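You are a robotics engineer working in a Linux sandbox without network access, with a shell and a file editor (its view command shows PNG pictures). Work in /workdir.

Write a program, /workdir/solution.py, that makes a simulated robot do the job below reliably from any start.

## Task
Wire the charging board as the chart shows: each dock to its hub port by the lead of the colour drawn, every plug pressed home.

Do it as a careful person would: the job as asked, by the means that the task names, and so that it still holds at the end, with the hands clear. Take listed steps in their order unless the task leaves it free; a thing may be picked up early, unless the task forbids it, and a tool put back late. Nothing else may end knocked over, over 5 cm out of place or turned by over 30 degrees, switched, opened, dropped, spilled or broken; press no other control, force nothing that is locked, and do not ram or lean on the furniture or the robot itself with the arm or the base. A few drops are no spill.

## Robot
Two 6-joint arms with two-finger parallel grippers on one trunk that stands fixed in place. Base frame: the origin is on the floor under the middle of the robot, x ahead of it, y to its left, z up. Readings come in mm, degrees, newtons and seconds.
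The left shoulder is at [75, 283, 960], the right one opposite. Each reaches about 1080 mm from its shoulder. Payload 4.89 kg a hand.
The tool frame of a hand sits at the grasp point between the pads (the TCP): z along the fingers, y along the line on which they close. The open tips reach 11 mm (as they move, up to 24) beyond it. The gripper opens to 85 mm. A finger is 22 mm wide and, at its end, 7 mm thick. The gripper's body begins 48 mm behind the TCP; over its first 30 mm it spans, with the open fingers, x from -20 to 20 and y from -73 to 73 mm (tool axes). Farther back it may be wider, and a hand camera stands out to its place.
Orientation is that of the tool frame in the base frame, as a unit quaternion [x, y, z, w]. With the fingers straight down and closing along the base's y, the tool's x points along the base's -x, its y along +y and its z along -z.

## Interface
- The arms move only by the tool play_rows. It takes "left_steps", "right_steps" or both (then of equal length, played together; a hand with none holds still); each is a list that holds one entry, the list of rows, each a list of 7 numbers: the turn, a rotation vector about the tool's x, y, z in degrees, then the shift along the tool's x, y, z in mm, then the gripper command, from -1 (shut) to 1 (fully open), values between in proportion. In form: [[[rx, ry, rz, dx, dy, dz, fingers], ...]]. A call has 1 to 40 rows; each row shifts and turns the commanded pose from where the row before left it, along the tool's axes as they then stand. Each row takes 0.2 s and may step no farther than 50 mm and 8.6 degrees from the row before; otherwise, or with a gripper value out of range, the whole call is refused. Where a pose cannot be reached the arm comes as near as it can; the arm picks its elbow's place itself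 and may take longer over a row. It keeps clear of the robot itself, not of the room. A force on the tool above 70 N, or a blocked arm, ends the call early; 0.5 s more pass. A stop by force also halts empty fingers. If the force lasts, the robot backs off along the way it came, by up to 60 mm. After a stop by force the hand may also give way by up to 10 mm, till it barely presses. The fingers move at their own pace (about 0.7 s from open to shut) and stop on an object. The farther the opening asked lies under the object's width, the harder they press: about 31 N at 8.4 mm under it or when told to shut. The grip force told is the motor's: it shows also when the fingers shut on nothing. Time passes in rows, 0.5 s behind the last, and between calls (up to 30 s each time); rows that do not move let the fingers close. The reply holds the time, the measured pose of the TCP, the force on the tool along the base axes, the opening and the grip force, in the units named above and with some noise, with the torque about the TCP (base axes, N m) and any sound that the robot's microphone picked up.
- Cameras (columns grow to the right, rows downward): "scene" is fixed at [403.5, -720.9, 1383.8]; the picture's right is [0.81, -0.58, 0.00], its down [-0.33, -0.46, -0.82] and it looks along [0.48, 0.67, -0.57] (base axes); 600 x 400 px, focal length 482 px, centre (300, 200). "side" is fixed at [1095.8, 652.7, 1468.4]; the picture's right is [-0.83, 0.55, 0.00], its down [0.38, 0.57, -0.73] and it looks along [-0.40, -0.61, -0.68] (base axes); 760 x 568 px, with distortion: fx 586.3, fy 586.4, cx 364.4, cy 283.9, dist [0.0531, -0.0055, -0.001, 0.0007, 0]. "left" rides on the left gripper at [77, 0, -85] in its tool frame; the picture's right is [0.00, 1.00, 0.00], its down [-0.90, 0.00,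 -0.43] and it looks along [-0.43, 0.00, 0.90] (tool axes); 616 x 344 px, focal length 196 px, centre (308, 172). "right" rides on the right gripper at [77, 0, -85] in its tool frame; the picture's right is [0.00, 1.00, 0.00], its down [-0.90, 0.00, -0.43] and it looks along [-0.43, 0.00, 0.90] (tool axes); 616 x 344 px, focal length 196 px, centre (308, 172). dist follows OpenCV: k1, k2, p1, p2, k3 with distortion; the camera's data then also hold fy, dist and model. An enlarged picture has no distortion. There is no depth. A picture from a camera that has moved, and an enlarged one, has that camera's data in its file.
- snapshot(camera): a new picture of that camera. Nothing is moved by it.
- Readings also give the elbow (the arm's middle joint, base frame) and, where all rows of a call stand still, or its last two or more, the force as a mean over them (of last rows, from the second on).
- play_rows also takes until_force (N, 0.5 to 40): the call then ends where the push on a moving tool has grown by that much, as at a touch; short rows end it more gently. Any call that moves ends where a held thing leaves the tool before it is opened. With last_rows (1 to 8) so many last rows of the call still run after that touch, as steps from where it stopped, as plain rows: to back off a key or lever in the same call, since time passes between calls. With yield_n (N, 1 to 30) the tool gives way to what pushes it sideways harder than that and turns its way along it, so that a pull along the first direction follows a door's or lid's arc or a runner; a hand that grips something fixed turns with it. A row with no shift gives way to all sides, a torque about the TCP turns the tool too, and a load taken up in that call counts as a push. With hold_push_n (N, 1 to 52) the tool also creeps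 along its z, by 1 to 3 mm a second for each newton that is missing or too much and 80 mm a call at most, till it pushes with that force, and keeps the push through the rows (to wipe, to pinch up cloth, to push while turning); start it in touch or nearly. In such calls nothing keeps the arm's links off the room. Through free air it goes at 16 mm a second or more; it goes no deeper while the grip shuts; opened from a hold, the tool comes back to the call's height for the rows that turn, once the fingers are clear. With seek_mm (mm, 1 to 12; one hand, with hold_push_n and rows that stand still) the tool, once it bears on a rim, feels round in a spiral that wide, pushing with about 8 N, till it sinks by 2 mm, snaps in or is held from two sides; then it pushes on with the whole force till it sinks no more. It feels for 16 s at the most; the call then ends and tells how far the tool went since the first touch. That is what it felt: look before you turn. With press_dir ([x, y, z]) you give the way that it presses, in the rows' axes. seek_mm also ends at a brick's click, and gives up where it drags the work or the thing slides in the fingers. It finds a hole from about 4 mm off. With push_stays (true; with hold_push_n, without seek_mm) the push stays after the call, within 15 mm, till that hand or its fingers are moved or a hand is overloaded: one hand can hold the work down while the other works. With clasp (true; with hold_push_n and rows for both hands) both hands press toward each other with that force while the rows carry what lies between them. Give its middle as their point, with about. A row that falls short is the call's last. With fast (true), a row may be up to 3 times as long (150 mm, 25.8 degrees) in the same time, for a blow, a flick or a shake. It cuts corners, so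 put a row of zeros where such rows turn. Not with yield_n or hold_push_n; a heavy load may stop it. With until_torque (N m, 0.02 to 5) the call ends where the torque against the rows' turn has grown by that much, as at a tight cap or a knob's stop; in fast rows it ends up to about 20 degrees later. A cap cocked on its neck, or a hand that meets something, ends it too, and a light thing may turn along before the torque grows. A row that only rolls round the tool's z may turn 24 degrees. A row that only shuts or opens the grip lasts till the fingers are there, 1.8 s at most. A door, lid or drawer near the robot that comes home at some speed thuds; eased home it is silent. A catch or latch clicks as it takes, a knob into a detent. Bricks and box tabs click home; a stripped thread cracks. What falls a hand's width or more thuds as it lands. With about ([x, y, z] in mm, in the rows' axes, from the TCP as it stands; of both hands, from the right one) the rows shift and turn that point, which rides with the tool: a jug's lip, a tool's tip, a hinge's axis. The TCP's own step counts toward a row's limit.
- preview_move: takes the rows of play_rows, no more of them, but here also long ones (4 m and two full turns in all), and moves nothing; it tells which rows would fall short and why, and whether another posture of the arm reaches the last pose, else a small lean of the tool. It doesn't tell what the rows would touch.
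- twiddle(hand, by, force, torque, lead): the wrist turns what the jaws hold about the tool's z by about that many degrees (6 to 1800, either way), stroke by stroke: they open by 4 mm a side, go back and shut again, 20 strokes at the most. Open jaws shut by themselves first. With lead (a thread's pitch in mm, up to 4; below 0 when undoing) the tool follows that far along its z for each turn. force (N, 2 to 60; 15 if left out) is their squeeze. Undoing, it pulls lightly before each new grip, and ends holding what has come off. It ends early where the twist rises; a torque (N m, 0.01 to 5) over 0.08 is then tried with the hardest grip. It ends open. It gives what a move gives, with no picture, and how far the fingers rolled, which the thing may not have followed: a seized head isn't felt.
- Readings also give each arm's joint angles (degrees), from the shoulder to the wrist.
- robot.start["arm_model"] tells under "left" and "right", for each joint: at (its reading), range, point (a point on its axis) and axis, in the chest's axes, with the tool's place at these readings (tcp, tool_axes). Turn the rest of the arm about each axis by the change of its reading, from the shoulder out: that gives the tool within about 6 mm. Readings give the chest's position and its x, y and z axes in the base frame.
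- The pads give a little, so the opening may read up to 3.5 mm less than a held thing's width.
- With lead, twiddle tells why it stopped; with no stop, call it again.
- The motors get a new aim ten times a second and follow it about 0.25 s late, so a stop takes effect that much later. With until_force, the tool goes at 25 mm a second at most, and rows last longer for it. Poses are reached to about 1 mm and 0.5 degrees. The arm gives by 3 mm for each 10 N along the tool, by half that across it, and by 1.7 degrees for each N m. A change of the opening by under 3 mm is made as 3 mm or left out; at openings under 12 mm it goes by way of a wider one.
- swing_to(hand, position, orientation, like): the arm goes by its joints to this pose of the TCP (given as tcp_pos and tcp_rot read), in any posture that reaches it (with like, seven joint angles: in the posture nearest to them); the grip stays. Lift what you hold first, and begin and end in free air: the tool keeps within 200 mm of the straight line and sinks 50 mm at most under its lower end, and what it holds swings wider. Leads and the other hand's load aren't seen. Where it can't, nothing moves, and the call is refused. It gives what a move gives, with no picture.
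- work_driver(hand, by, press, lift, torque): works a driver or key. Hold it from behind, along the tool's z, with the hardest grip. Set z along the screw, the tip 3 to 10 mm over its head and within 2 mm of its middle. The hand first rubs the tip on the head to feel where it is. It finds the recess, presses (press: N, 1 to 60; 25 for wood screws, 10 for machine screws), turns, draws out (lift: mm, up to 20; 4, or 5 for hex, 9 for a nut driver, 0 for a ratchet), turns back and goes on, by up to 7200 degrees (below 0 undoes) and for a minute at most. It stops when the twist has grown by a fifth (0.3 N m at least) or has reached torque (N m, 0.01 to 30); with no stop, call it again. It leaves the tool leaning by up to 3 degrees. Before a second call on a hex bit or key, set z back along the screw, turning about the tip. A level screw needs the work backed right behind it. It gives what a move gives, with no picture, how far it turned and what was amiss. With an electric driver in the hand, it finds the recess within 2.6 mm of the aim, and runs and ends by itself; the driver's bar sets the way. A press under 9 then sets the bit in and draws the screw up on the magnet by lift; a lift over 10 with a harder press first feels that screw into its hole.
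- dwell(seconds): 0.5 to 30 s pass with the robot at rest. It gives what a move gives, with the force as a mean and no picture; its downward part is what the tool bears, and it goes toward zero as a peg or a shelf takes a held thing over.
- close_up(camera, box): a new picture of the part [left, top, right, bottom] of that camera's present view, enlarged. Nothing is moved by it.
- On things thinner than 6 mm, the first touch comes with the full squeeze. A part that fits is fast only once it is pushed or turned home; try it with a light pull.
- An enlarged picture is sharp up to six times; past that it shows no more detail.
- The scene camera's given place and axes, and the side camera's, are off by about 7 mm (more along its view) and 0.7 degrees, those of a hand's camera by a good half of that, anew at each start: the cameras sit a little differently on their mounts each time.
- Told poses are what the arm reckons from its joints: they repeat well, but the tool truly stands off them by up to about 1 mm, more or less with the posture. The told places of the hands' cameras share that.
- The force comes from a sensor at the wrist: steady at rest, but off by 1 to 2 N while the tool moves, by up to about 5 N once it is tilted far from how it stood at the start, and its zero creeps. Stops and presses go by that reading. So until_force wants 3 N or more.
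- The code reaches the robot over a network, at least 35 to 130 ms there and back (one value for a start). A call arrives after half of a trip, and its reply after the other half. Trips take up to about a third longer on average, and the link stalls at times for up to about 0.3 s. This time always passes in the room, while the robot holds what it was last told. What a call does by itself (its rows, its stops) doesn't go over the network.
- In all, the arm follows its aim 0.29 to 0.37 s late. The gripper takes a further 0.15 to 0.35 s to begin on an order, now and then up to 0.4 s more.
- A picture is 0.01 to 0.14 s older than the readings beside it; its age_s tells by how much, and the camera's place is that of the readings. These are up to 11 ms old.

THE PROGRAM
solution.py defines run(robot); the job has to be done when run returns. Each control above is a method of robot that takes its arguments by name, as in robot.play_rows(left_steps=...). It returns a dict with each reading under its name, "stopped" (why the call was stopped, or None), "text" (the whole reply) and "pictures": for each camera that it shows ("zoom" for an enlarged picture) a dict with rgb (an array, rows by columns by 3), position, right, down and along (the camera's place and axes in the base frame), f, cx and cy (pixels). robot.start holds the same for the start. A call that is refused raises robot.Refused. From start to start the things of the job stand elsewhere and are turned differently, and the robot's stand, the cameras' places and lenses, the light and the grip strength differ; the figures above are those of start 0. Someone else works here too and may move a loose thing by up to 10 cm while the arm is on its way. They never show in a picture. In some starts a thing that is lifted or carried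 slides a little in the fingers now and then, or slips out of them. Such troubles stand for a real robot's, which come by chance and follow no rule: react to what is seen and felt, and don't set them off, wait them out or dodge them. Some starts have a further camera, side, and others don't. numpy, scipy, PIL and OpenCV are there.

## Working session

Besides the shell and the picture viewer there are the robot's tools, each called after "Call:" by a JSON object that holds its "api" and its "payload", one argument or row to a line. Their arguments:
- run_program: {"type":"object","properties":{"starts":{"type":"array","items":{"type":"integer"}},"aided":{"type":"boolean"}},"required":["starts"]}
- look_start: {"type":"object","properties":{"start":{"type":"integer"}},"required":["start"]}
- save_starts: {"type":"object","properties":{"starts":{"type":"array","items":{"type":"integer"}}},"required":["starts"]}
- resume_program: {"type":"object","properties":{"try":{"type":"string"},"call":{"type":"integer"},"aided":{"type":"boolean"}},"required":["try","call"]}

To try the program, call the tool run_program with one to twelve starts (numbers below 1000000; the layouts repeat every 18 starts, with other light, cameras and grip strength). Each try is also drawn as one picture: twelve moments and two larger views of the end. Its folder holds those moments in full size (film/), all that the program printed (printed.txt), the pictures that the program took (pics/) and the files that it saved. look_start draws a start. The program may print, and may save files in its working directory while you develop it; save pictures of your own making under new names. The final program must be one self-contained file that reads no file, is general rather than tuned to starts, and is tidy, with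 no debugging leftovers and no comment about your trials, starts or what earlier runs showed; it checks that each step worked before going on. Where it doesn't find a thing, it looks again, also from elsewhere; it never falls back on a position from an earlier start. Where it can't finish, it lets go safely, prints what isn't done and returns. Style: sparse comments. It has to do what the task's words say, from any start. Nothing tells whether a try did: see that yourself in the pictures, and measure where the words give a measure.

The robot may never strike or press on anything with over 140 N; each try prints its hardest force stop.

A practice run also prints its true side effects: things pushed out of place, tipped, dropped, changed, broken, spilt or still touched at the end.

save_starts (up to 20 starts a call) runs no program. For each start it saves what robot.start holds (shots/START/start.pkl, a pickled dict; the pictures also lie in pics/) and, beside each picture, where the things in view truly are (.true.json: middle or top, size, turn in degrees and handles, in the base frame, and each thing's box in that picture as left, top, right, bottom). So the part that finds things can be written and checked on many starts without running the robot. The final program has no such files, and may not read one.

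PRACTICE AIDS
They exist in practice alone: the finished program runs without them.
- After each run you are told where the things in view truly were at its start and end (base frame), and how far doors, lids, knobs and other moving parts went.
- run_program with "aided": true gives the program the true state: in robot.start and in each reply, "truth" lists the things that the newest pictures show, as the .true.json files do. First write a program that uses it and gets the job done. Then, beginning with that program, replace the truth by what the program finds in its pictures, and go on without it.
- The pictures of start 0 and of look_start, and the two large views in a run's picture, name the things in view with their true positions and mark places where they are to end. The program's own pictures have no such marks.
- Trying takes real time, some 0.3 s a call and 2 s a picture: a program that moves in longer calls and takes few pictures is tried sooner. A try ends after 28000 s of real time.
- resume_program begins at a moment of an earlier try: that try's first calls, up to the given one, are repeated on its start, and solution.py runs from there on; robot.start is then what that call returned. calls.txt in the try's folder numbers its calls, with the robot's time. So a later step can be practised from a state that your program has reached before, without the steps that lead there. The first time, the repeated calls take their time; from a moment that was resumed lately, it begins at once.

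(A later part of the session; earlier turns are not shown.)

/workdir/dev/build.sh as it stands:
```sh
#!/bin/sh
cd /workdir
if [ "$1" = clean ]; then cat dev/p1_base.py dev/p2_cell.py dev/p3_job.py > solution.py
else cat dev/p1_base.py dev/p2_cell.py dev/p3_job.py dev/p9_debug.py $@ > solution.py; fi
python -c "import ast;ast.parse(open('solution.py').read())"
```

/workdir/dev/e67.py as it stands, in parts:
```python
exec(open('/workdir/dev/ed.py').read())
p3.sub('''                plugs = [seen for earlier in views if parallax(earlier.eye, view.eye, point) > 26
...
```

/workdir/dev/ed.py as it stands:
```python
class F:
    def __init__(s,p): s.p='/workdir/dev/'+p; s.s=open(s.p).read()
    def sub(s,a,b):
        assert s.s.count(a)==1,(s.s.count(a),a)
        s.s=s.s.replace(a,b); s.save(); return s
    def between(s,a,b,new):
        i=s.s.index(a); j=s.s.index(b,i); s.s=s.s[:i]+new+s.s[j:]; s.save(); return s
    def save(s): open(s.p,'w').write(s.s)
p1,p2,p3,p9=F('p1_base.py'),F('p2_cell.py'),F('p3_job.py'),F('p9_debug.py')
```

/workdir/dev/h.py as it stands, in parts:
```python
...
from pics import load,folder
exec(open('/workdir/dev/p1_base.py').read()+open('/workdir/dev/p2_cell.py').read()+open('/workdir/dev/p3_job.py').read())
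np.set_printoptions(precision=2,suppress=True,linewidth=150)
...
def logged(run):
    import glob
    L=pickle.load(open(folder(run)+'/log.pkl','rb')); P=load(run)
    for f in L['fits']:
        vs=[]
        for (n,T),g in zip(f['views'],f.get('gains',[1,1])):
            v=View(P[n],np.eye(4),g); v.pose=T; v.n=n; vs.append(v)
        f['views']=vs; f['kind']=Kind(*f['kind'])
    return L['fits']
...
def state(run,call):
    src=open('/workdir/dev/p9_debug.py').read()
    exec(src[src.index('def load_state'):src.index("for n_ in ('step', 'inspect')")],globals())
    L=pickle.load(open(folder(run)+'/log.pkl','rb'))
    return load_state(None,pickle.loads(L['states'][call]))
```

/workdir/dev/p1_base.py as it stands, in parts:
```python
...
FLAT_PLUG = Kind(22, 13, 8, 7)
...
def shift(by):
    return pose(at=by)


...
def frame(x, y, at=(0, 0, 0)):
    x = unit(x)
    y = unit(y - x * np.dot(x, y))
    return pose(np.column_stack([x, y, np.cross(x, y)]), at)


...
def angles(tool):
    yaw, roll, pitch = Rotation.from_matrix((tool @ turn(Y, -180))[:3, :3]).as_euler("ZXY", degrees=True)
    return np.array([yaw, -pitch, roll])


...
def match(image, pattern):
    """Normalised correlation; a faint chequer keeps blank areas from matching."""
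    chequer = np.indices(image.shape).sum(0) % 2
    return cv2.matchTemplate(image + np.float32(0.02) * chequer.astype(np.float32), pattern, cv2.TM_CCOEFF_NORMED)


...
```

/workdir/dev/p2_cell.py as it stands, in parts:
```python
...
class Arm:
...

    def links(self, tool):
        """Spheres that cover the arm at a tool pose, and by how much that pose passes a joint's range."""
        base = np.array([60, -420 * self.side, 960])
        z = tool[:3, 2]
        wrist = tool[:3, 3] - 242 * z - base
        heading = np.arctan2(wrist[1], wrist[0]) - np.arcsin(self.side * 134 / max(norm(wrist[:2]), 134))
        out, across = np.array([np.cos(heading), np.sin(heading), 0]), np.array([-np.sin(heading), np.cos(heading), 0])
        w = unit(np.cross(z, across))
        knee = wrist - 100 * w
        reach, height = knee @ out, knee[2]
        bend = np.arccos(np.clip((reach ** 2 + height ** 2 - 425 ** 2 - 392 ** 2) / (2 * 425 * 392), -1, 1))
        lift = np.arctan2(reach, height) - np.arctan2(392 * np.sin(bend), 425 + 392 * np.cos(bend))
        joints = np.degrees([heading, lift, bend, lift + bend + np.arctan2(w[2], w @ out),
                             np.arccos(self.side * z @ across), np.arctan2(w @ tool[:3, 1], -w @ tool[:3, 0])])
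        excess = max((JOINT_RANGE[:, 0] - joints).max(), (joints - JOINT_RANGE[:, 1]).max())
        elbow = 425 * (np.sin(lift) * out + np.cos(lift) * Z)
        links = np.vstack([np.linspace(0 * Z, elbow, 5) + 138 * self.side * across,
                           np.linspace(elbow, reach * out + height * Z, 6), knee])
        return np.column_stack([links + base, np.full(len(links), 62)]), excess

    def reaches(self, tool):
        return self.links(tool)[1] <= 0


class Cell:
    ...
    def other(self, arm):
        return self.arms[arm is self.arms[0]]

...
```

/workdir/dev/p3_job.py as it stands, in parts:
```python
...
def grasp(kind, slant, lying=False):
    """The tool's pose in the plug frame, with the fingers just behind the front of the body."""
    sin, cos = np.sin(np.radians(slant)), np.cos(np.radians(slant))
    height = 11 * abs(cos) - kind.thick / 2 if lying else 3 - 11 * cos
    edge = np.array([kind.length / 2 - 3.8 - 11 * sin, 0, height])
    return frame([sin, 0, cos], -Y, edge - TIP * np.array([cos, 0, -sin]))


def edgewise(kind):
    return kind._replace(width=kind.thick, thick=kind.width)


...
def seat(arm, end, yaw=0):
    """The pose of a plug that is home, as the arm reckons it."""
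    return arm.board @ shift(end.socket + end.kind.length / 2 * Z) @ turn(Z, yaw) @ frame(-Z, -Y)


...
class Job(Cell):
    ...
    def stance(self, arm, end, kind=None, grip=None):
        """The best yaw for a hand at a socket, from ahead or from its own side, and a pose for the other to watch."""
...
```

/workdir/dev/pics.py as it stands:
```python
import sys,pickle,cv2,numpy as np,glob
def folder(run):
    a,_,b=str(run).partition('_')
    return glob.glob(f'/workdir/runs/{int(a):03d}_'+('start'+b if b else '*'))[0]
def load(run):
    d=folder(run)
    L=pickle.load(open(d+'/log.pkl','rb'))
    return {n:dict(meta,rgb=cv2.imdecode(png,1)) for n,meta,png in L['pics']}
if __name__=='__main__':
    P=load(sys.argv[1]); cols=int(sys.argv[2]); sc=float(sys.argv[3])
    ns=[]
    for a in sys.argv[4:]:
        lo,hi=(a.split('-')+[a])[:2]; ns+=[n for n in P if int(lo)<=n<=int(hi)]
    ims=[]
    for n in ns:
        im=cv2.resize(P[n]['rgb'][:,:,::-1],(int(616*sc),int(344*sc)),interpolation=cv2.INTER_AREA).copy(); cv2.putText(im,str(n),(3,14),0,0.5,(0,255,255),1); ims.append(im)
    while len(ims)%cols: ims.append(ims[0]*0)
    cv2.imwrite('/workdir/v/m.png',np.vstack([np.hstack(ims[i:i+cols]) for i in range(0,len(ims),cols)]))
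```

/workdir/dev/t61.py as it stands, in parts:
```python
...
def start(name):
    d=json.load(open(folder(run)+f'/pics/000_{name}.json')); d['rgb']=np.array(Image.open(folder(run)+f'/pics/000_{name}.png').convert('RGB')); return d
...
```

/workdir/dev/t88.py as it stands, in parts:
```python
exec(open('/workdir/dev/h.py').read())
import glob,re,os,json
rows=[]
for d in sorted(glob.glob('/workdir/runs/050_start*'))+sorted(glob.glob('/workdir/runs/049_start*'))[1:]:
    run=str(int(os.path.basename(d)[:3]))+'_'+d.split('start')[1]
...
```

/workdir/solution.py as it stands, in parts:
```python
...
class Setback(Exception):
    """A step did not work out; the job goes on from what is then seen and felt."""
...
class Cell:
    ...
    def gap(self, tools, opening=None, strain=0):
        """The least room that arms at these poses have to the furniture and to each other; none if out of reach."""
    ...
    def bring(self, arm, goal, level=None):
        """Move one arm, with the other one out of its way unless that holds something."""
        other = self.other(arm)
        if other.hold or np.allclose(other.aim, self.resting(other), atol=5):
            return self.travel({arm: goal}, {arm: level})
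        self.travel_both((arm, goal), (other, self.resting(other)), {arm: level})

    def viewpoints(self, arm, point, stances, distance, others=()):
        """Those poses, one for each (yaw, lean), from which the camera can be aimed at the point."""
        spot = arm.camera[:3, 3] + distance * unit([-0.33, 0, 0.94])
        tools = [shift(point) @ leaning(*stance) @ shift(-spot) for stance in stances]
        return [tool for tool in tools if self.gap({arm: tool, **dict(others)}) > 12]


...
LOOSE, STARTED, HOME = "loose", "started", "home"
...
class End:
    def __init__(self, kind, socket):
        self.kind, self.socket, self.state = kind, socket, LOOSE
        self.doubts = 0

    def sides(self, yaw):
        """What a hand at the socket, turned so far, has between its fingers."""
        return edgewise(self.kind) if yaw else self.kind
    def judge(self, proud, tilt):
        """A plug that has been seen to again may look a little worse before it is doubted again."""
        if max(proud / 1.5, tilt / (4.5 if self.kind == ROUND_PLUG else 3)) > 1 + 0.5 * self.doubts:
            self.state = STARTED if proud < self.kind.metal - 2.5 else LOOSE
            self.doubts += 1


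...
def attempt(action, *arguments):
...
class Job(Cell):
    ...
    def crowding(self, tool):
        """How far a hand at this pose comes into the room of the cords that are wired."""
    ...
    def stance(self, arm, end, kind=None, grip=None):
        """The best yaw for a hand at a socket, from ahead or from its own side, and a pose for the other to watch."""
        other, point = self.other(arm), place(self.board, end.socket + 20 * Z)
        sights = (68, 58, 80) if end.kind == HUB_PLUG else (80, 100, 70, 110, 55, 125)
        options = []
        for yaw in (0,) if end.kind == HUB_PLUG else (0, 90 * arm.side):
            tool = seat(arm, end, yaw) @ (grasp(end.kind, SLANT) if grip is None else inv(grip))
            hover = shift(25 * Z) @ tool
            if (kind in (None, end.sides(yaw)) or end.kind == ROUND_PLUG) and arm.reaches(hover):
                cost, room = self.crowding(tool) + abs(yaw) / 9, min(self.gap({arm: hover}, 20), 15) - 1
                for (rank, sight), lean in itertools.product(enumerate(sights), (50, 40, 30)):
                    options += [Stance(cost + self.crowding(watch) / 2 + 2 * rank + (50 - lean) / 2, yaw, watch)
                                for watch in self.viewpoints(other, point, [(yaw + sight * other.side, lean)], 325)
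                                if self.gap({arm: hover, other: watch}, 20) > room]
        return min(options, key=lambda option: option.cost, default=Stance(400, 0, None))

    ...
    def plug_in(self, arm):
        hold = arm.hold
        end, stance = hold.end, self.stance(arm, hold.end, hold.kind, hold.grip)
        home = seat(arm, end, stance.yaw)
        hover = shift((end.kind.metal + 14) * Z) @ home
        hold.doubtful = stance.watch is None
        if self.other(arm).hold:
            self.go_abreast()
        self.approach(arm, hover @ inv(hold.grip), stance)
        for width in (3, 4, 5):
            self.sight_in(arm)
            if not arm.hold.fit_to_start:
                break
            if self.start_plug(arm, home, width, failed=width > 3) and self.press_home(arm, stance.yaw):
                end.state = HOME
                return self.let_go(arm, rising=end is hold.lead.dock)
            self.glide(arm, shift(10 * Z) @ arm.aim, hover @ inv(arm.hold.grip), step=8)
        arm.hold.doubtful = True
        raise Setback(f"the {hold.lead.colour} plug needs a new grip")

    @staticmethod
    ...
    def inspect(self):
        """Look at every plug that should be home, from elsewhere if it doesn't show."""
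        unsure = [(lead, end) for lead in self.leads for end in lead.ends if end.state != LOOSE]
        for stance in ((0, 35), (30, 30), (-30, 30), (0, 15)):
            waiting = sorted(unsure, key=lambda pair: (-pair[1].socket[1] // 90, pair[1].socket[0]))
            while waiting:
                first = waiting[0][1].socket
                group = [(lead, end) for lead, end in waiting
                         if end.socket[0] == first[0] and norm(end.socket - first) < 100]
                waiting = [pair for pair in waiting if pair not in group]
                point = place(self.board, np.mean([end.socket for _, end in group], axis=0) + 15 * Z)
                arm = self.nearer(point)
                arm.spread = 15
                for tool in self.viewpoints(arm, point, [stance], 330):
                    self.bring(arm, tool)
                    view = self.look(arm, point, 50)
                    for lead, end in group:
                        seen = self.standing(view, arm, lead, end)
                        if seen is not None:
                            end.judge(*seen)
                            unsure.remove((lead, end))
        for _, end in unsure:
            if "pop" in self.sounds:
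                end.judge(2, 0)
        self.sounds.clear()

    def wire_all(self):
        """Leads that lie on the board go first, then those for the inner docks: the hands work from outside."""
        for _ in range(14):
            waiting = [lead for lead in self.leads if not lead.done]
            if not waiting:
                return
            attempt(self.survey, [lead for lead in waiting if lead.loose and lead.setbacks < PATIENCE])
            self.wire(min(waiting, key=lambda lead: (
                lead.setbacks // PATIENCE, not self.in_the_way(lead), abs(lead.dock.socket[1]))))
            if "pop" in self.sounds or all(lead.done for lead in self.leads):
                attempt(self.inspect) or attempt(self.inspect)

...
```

```bash
cd /workdir && cat > dev/t90.py <<'E'
exec(open('/workdir/dev/h.py').read())
import glob,re,os
def margin(arm,tool):
    return next((m for m in range(0,200,2) if not arm.reaches(shift(m*X)@tool)),200)
for d in sorted(glob.glob('/workdir/runs/05[01]_start*')+glob.glob('/workdir/runs/049_start*')[0:0]):
    run=str(int(os.path.basename(d)[:3]))+'_'+d.split('start')[1]
    L=pickle.load(open(d+'/log.pkl','rb')); n=max(L['states']); job=state(run,n)
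    out=[]
    for lead in job.leads:
        if lead.colour in('red','purple','green','orange'):
            arm=job.arms[lead.dock.socket[1]>0 and 1 or 0]
            out.append((lead.colour,margin(arm,seat(arm,lead.dock,90*arm.side)@grasp(lead.dock.kind,35))))
    print(run,job.board[:2,3].round(),out) if job.board[0,3]>700 else None
job=state('51_486',193)
for lead in job.leads:
  if lead.colour in ('red','purple'):
    for arm in job.arms:
        print(lead.colour,arm.name,[(k.width,round(job.stance(arm,lead.dock,k).cost)) for k in (FLAT_PLUG,edgewise(FLAT_PLUG))],round(job.stance(job.other(arm),lead.hub).cost))
E
python dev/t90.py; grep -l -E "push (22|24|28) False" runs/04[5-9]_*/log.txt runs/05*/log.txt; grep -h -E "push 2[248] " runs/0{47,49,50,51}_*/log.txt | awk '{for(i=1;i<=NF;i++) if($i=="tool") print $(i+1), $(i+2), $(i+3), $5}' | tr -d '[]' | awk '$1>850{print}' | sort -k2 -n | awk '{printf "%s; ", $0}'
```

```text
50_396 [763. -11.] [('red', 112), ('orange', 102), ('green', 98), ('purple', 114)]
50_456 [715. -59.] [('red', 152), ('orange', 160), ('green', 134), ('purple', 168)]
51_470 [715.  41.] [('red', 166), ('orange', 140), ('green', 156), ('purple', 156)]
51_471 [715.  40.] [('red', 166), ('orange', 140), ('green', 156), ('purple', 158)]
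51_479 [ 715. -109.] [('red', 142), ('orange', 166), ('green', 118), ('purple', 168)]
51_486 [765.  -8.] [('red', 110), ('orange', 102), ('green', 96), ('purple', 114)]
red right [(13, 42), (8, 150)] 84
red left [(13, 50), (8, 10)] 82
purple right [(13, 46), (8, 10)] 85
purple left [(13, 40), (8, 151)] 84
runs/048_start378/log.txt
runs/050_start396/log.txt
runs/051_start486/log.txt
 856.4 -213.5 True;  856.3 -213.4 True;  864.5 -181. False;  864.5 -181. True;  864.8 -180.5 False;  864.8 -180.4 True;  862.8 -131.9 True;  863.1 -131.9 True; 865.1 -99.1 814.6 True; 865.1 -99.1 814.7 True; 864.8 -97.4 813.2 True; 864.8 -97.2 813.2 True; 856.2 -10.7 813.6 True; 856.2 -10.6 813.6 True; 857.4 -10.6 814.4 True; 857.8 -10.6 814.6 True; 857.9 -9.7 814. True; 858.1 -9.6 814.1 True; 857.1 69.8 813.3 True; 857.1 69.9 813.3 True; 861. 69.9 812.9 True; 861. 69.9 812.9 True; 863.8 160.6 815.4 True; 863.9 160.6 813.7 True; 863.9 160.6 815.5 True; 864. 160.8 813.6 True; 866.1 162.2 817.6 False; 866.1 162.2 817.6 False; 865.6 162.7 813. False; 865.6 162.7 813.1 False; 
```

```bash
cd /workdir && cat > dev/t91.py <<'E'
exec(open('/workdir/dev/h.py').read())
import glob,re,os,inspect
src=open('/workdir/dev/p2_cell.py').read()
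body=src[src.index('    def links'):src.index('    def reaches')].replace('def links','def joints').replace('        excess =','        return joints\n        excess =')
import textwrap; exec(textwrap.dedent(body)); Arm.joints=joints
rows=[]
for d in sorted(glob.glob('/workdir/runs/05[01]_start*')+glob.glob('/workdir/runs/04[78]_start*')):
    run=str(int(os.path.basename(d)[:3]))+'_'+d.split('start')[1]
    L=pickle.load(open(d+'/log.pkl','rb')); job=state(run,max(L['states']))
    t=open(d+'/log.txt').read().split('\n')
    for f in L['fits']:
        if len(f['views'])==2 and f['tool'] is not None:
            line=next((l for l in t if l.startswith(f"[{f['n']} ") and ' open ' in l),None)
            if not line: continue
            arm=job.arms['left' in line]
            soft=any(re.match(rf"\[({'|'.join(str(f['n']+k) for k in range(3,8))}) \d+s\]\s+push 2\d False",l) for l in t)
            pl=f['out'][0]; tool=shift(-25*Z)@frame(-Z,pl[:3,1],pl[:3,3])@inv(pl)@f['tool']
            rows.append((run,f['n'],arm.name,soft,tool[:3,3].round(),angles(tool).round(),(arm.joints(tool)*[arm.side,1,1,1,1,arm.side]).round()))
J=np.array([r[6] for r in rows]); print(J.min(0),J.max(0))
for r in sorted(rows,key=lambda r:-r[6][1])[:16]: print(*r)
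E
python dev/t91.py; python -c "
import pickle,glob
s=pickle.load(open(glob.glob('/workdir/shots/*/start.pkl')[0],'rb'))
for j in s['arm_model']['left']['joints'] if 'joints' in s['arm_model']['left'] else [s['arm_model']['left']]: print(str(j)[:900])"
```

```text
[ -13.   28.   46.  116.   38. -106.] [ 48.  69. 138. 212. 125.  42.]
47_371 99 left False [ 797. -193.  811.] [ 0. 39. -0.] [ 37.  69.  46. 147. 112.  31.]
48_390 303 left False [ 705. -270.  809.] [ 0. 39.  0.] [ 45.  69.  47. 145. 117.  38.]
51_479 99 left False [ 798. -187.  809.] [ 0. 37.  0.] [ 37.  69.  46. 146. 111.  31.]
50_396 148 right False [857.  69. 812.] [ 0. 34. -0.] [ 27.  64.  55. 150. 105.  23.]
51_486 148 right False [862.  69. 812.] [-0. 35. -0.] [ 27.  64.  54. 151. 106.  23.]
47_371 50 left False [ 808. -110.  809.] [ 0. 35. -0.] [ 31.  62.  59. 153. 107.  27.]
51_479 50 left False [ 812. -109.  809.] [ 0. 34.  0.] [ 31.  62.  58. 151. 107.  27.]
48_378 575 left False [863.  91. 809.] [-90.  52.  -0.] [  0.  61.  61. 123.  38. -89.]
50_396 50 left False [855. -10. 810.] [ 0. 36.  0.] [ 24.  60.  65. 158. 104.  20.]
50_459 464 left False [ 644. -189.  807.] [-0. 53.  0.] [ 47.  60.  77. 179. 125.  32.]
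48_378 107 right False [865. -96. 812.] [90. 29.  0.] [  5.  59.  56. 118.  61. -84.]
48_379 274 right False [644. 173. 807.] [-0. 52.  0.] [ 46.  59.  79. 180. 124.  32.]
50_396 99 right False [ 864. -100.  811.] [90. 33. -0.] [  4.  59.  58. 119.  57. -86.]
51_486 50 left False [858.  -8. 811.] [ 0. 34.  0.] [ 23.  59.  64. 156. 103.  20.]
51_486 99 right False [865. -97. 812.] [90. 35.  0.] [  4.  59.  58. 119.  55. -85.]
47_366 50 left False [811. -59. 812.] [ 0. 34. -0.] [ 28.  58.  67. 155. 105.  24.]
{'at': [0.37, 5.2, 0.0, 92.15, 97.38, 89.98, 0.4], 'range': [[-170.0, 170.0], [-95.0, 112.0], [0.0, 0.0], [2.0, 164.0], [-66.0, 273.0], [-170.0, 170.0], [-175.0, 175.0]], 'point': [[60.0, 420.0, 0.0], [59.1, 282.0, 0.0], [59.1, 282.0, 0.0], [98.5, 412.7, 423.2], [487.3, 410.2, 373.1], [486.4, 283.2, 373.1], [586.5, 282.5, 273.1]], 'axis': [[0.0, 0.0, -1.0], [0.0065, 1.0, 0.0], [0.0, 0.0, 0.0], [0.0065, 1.0, 0.0], [-0.0065, -1.0, 0.0], [1.0, -0.0065, 0.0004], [-0.0004, 0.0004, 1.0]], 'slides': [False, False, False, False, False, False, False], 'tcp': [586.5, 282.5, 131.1], 'tool_axes': [[-1.0, -0.0004, -0.0004], [-0.0004, 1.0, -0.0004], [0.0004, -0.0004, -1.0]]}
```

```bash
cd /workdir && sed -i 's/for r in sorted(rows,key=lambda r:-r\[6\]\[1\])\[:16\]: print(\*r)/for r in sorted([r for r in rows if abs(r[5][0])>45],key=lambda r:r[6][0])[:16]: print(*r)/' dev/t91.py && python dev/t91.py; python dev/pics.py 51_486 2 1 196-197 203-203 206-206; ls runs/051_start486/film
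```

```text
[ -13.   28.   46.  116.   38. -106.] [ 48.  69. 138. 212. 125.  42.]
50_459 285 right False [ 667. -278.  814.] [90. 37. -0.] [ -13.   33.  105.  129.   54. -106.]
51_477 255 right False [ 663. -282.  811.] [90. 35. -0.] [ -13.   33.  106.  130.   56. -105.]
47_369 258 right False [ 665. -286.  807.] [90. 33. -0.] [ -12.   33.  105.  130.   58. -105.]
47_372 264 right False [ 713. -280.  809.] [90. 36. -0.] [ -12.   38.   97.  127.   55. -104.]
50_462 349 right False [ 714. -281.  805.] [90. 34. -0.] [ -12.   38.   96.  127.   56. -104.]
51_459 244 right False [ 664. -278.  809.] [90. 35. -0.] [ -12.   33.  106.  130.   56. -105.]
51_462 246 right False [ 714. -280.  808.] [90. 34.  0.] [ -12.   38.   96.  126.   56. -104.]
51_480 246 right False [ 716. -280.  809.] [90. 35. -0.] [ -12.   38.   96.  126.   56. -104.]
51_479 244 right False [ 816. -282.  811.] [90. 36.  0.] [ -11.   49.   75.  116.   54. -103.]
51_482 213 left False [717. 260. 809.] [-89.  38.   0.] [ -11.   39.   96.  127.   53. -103.]
47_371 268 right False [ 814. -280.  811.] [90. 35. -0.] [ -10.   48.   76.  117.   56. -102.]
47_374 225 left False [714. 258. 811.] [-90.  35.  -0.] [ -10.   38.   96.  127.   55. -102.]
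50_451 200 left False [766. 262. 809.] [-90.  36.  -0.] [ -10.   44.   86.  123.   54. -102.]
48_379 313 left False [767. 257. 808.] [-90.  36.   0.] [  -9.   44.   86.  124.   55. -101.]
51_451 198 left False [765. 260. 810.] [-89.  35.  -0.] [  -9.   43.   87.  124.   56. -100.]
48_383 289 right False [ 766. -235.  809.] [90. 37. -0.] [  -8.   44.   86.  125.   54. -100.]
00_0s.png
01_27s.png
02_55s.png
03_84s.png
04_127s.png
05_168s.png
06_218s.png
07_286s.png
08_358s.png
09_461s.png
10_585s.png
11_708s.png
```

```bash
cd /workdir && cat > dev/e68.py <<'E'
exec(open('/workdir/dev/ed.py').read())
p3.sub('''        self.doubts = 0

''','''        self.doubts = 0
        self.failed_yaws = []

''')
p3.sub("if max(proud / 1.5, tilt /","if max(proud / 0.9, tilt /")
p3.sub("> 1 + 0.5 * self.doubts:","> 1 + 0.7 * self.doubts:")
p3.sub('''                cost, room = self.crowding(tool) + abs(yaw) / 9, min(self.gap({arm: hover}, 20), 15) - 1
''','''                cost = self.crowding(tool) + abs(yaw) / 9 + 45 * end.failed_yaws.count(yaw)
                room = min(self.gap({arm: hover}, 20), 15) - 1
''')
p3.sub('''        arm.hold.doubtful = True
        raise Setback(f"the {hold.lead.colour} plug needs a new grip")''','''        arm.hold.doubtful = True
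        end.failed_yaws.append(stance.yaw)
        raise Setback(f"the {hold.lead.colour} plug needs a new grip")''')
p3.sub('''        unsure = [(lead, end) for lead in self.leads for end in lead.ends if end.state != LOOSE]
''','''        unsure = [(lead, end) for lead in self.leads for end in lead.ends if end.state != LOOSE]
        measured = {}
''')
p3.sub('''                            end.judge(*seen)
                            unsure.remove((lead, end))
''','''                            measured[end] = seen
                            unsure.remove((lead, end))
        for end, (proud, tilt) in measured.items():
            usual = np.clip(np.median([height for height, _ in measured.values()]), -0.6, 0.3)
            end.judge(proud - usual, tilt)
''')
E
python dev/e68.py && dev/build.sh clean && python -m pyflakes solution.py; awk 'length>120{print FILENAME": "FNR": "length}' solution.py; python - <<'E'
import re,ast
s=open('/workdir/solution.py').read()
t=ast.parse(s)
names=set()
for n in ast.walk(t):
    if isinstance(n,(ast.FunctionDef,ast.ClassDef)): names.add(n.name)
    if isinstance(n,ast.Attribute) and isinstance(n.ctx,ast.Store): names.add(n.attr)
for n in t.body:
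    if isinstance(n,ast.Assign):
        for x in ast.walk(n.targets[0]):
            if isinstance(x,ast.Name): names.add(x.id)
print([n for n in names if len(re.findall(r'\b'+n+r'\b',s))<2])
E
grep -n "#" solution.py | grep -v -e "-----" | cut -c1-150; wc -l solution.py
```

```text
[]
27:TIP = 24  # how far the nearly shut fingers reach past the tool frame
29:# hue, hue tolerance, least saturation
36:# table, board, hub, its lugs, docks, their fittings, chart ledge, chart:
37:# x from, x to, half width, top, slope of the near face
387:    play = np.append(play, 0.4)  # the last unknown is how far the colour bleeds
519:# x, y, z, radius of spheres that cover the hand behind the fingers (tool frame)
522:# heights of travel over the hub: a hand tied to a lead, an empty hand, a hand with a lead hanging from it
524:SLACK = 255  # how far apart the two ends of a cord may safely be
812:PATIENCE = 6  # setbacks with one lead before the others get their turn
813:ENOUGH_SOCKETS = 8  # more than can match when the board is taken to lie a port or two aside
815:BESIDE = 210  # how far to the side the board ends
816:OFFER = 200  # how high over the hub a hanging plug is offered
817:DROOP = (65, 307)  # how far behind and below the held plug the other one hangs
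818:PITCHES = ((55, 55), (0, 55), (-40, 55), (0, 0), (-40, 0))  # of a plug being lifted: half way up, at the top
819:ARCH = 170  # how high over the hub the wired cords stand
820:# yaw, distance, radius and height of the looks at a hanging plug
824:# how far a plug may be from where it is reckoned (plug frame: three shifts, three turns)
1461:            self.push(arm, 15, 18)  # wedged in the mouth of the socket
1490:                self.regrip(arm, 2)  # another cord may be caught under the fingers
1642 solution.py
python3.13: No module named pyflakes
```

```bash
cd /workdir && cat > dev/e69.py <<'E'
exec(open('/workdir/dev/ed.py').read())
p3.sub('''                for tool in self.viewpoints(arm, point, [stance], 330):
                    self.bring(arm, tool)
                    view''','''                if any(attempt(self.bring, arm, tool) for tool in self.viewpoints(arm, point, [stance], 330)):
                    view''')
p3.sub("attempt(self.inspect) or attempt(self.inspect)","attempt(self.inspect)")
E
python dev/e69.py && dev/build.sh clean && sed -n '/def inspect/,$p' solution.py
```

```text
    def inspect(self):
        """Look at every plug that should be home, from elsewhere if it doesn't show."""
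        unsure = [(lead, end) for lead in self.leads for end in lead.ends if end.state != LOOSE]
        measured = {}
        for stance in ((0, 35), (30, 30), (-30, 30), (0, 15)):
            waiting = sorted(unsure, key=lambda pair: (-pair[1].socket[1] // 90, pair[1].socket[0]))
            while waiting:
                first = waiting[0][1].socket
                group = [(lead, end) for lead, end in waiting
                         if end.socket[0] == first[0] and norm(end.socket - first) < 100]
                waiting = [pair for pair in waiting if pair not in group]
                point = place(self.board, np.mean([end.socket for _, end in group], axis=0) + 15 * Z)
                arm = self.nearer(point)
                arm.spread = 15
                if any(attempt(self.bring, arm, tool) for tool in self.viewpoints(arm, point, [stance], 330)):
                    view = self.look(arm, point, 50)
                    for lead, end in group:
                        seen = self.standing(view, arm, lead, end)
                        if seen is not None:
                            measured[end] = seen
                            unsure.remove((lead, end))
        for end, (proud, tilt) in measured.items():
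            usual = np.clip(np.median([height for height, _ in measured.values()]), -0.6, 0.3)
            end.judge(proud - usual, tilt)
        for _, end in unsure:
            if "pop" in self.sounds:
                end.judge(2, 0)
        self.sounds.clear()

    def wire_all(self):
        """Leads that lie on the board go first, then those for the inner docks: the hands work from outside."""
        for _ in range(14):
            waiting = [lead for lead in self.leads if not lead.done]
            if not waiting:
                return
            attempt(self.survey, [lead for lead in waiting if lead.loose and lead.setbacks < PATIENCE])
            self.wire(min(waiting, key=lambda lead: (
                lead.setbacks // PATIENCE, not self.in_the_way(lead), abs(lead.dock.socket[1]))))
            if "pop" in self.sounds or all(lead.done for lead in self.leads):
                attempt(self.inspect)

    def finish(self):
        self.empty_hands()
        attempt(self.travel, {arm: self.resting(arm) for arm in self.arms})
        for lead in self.leads:
            if not lead.done:
                print(f"not done: the {lead.colour} lead (hub plug {lead.hub.state}, dock plug {lead.dock.state})")
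        if not self.leads:
            print("not done: no lead is wired")
        elif all(lead.done for lead in self.leads):
            print("all leads are home")


def run(robot):
    job = Job(robot)
    try:
        job.prepare()
        job.wire_all()
    except Exception as trouble:
        print("giving up:", trouble)
    job.finish()
```

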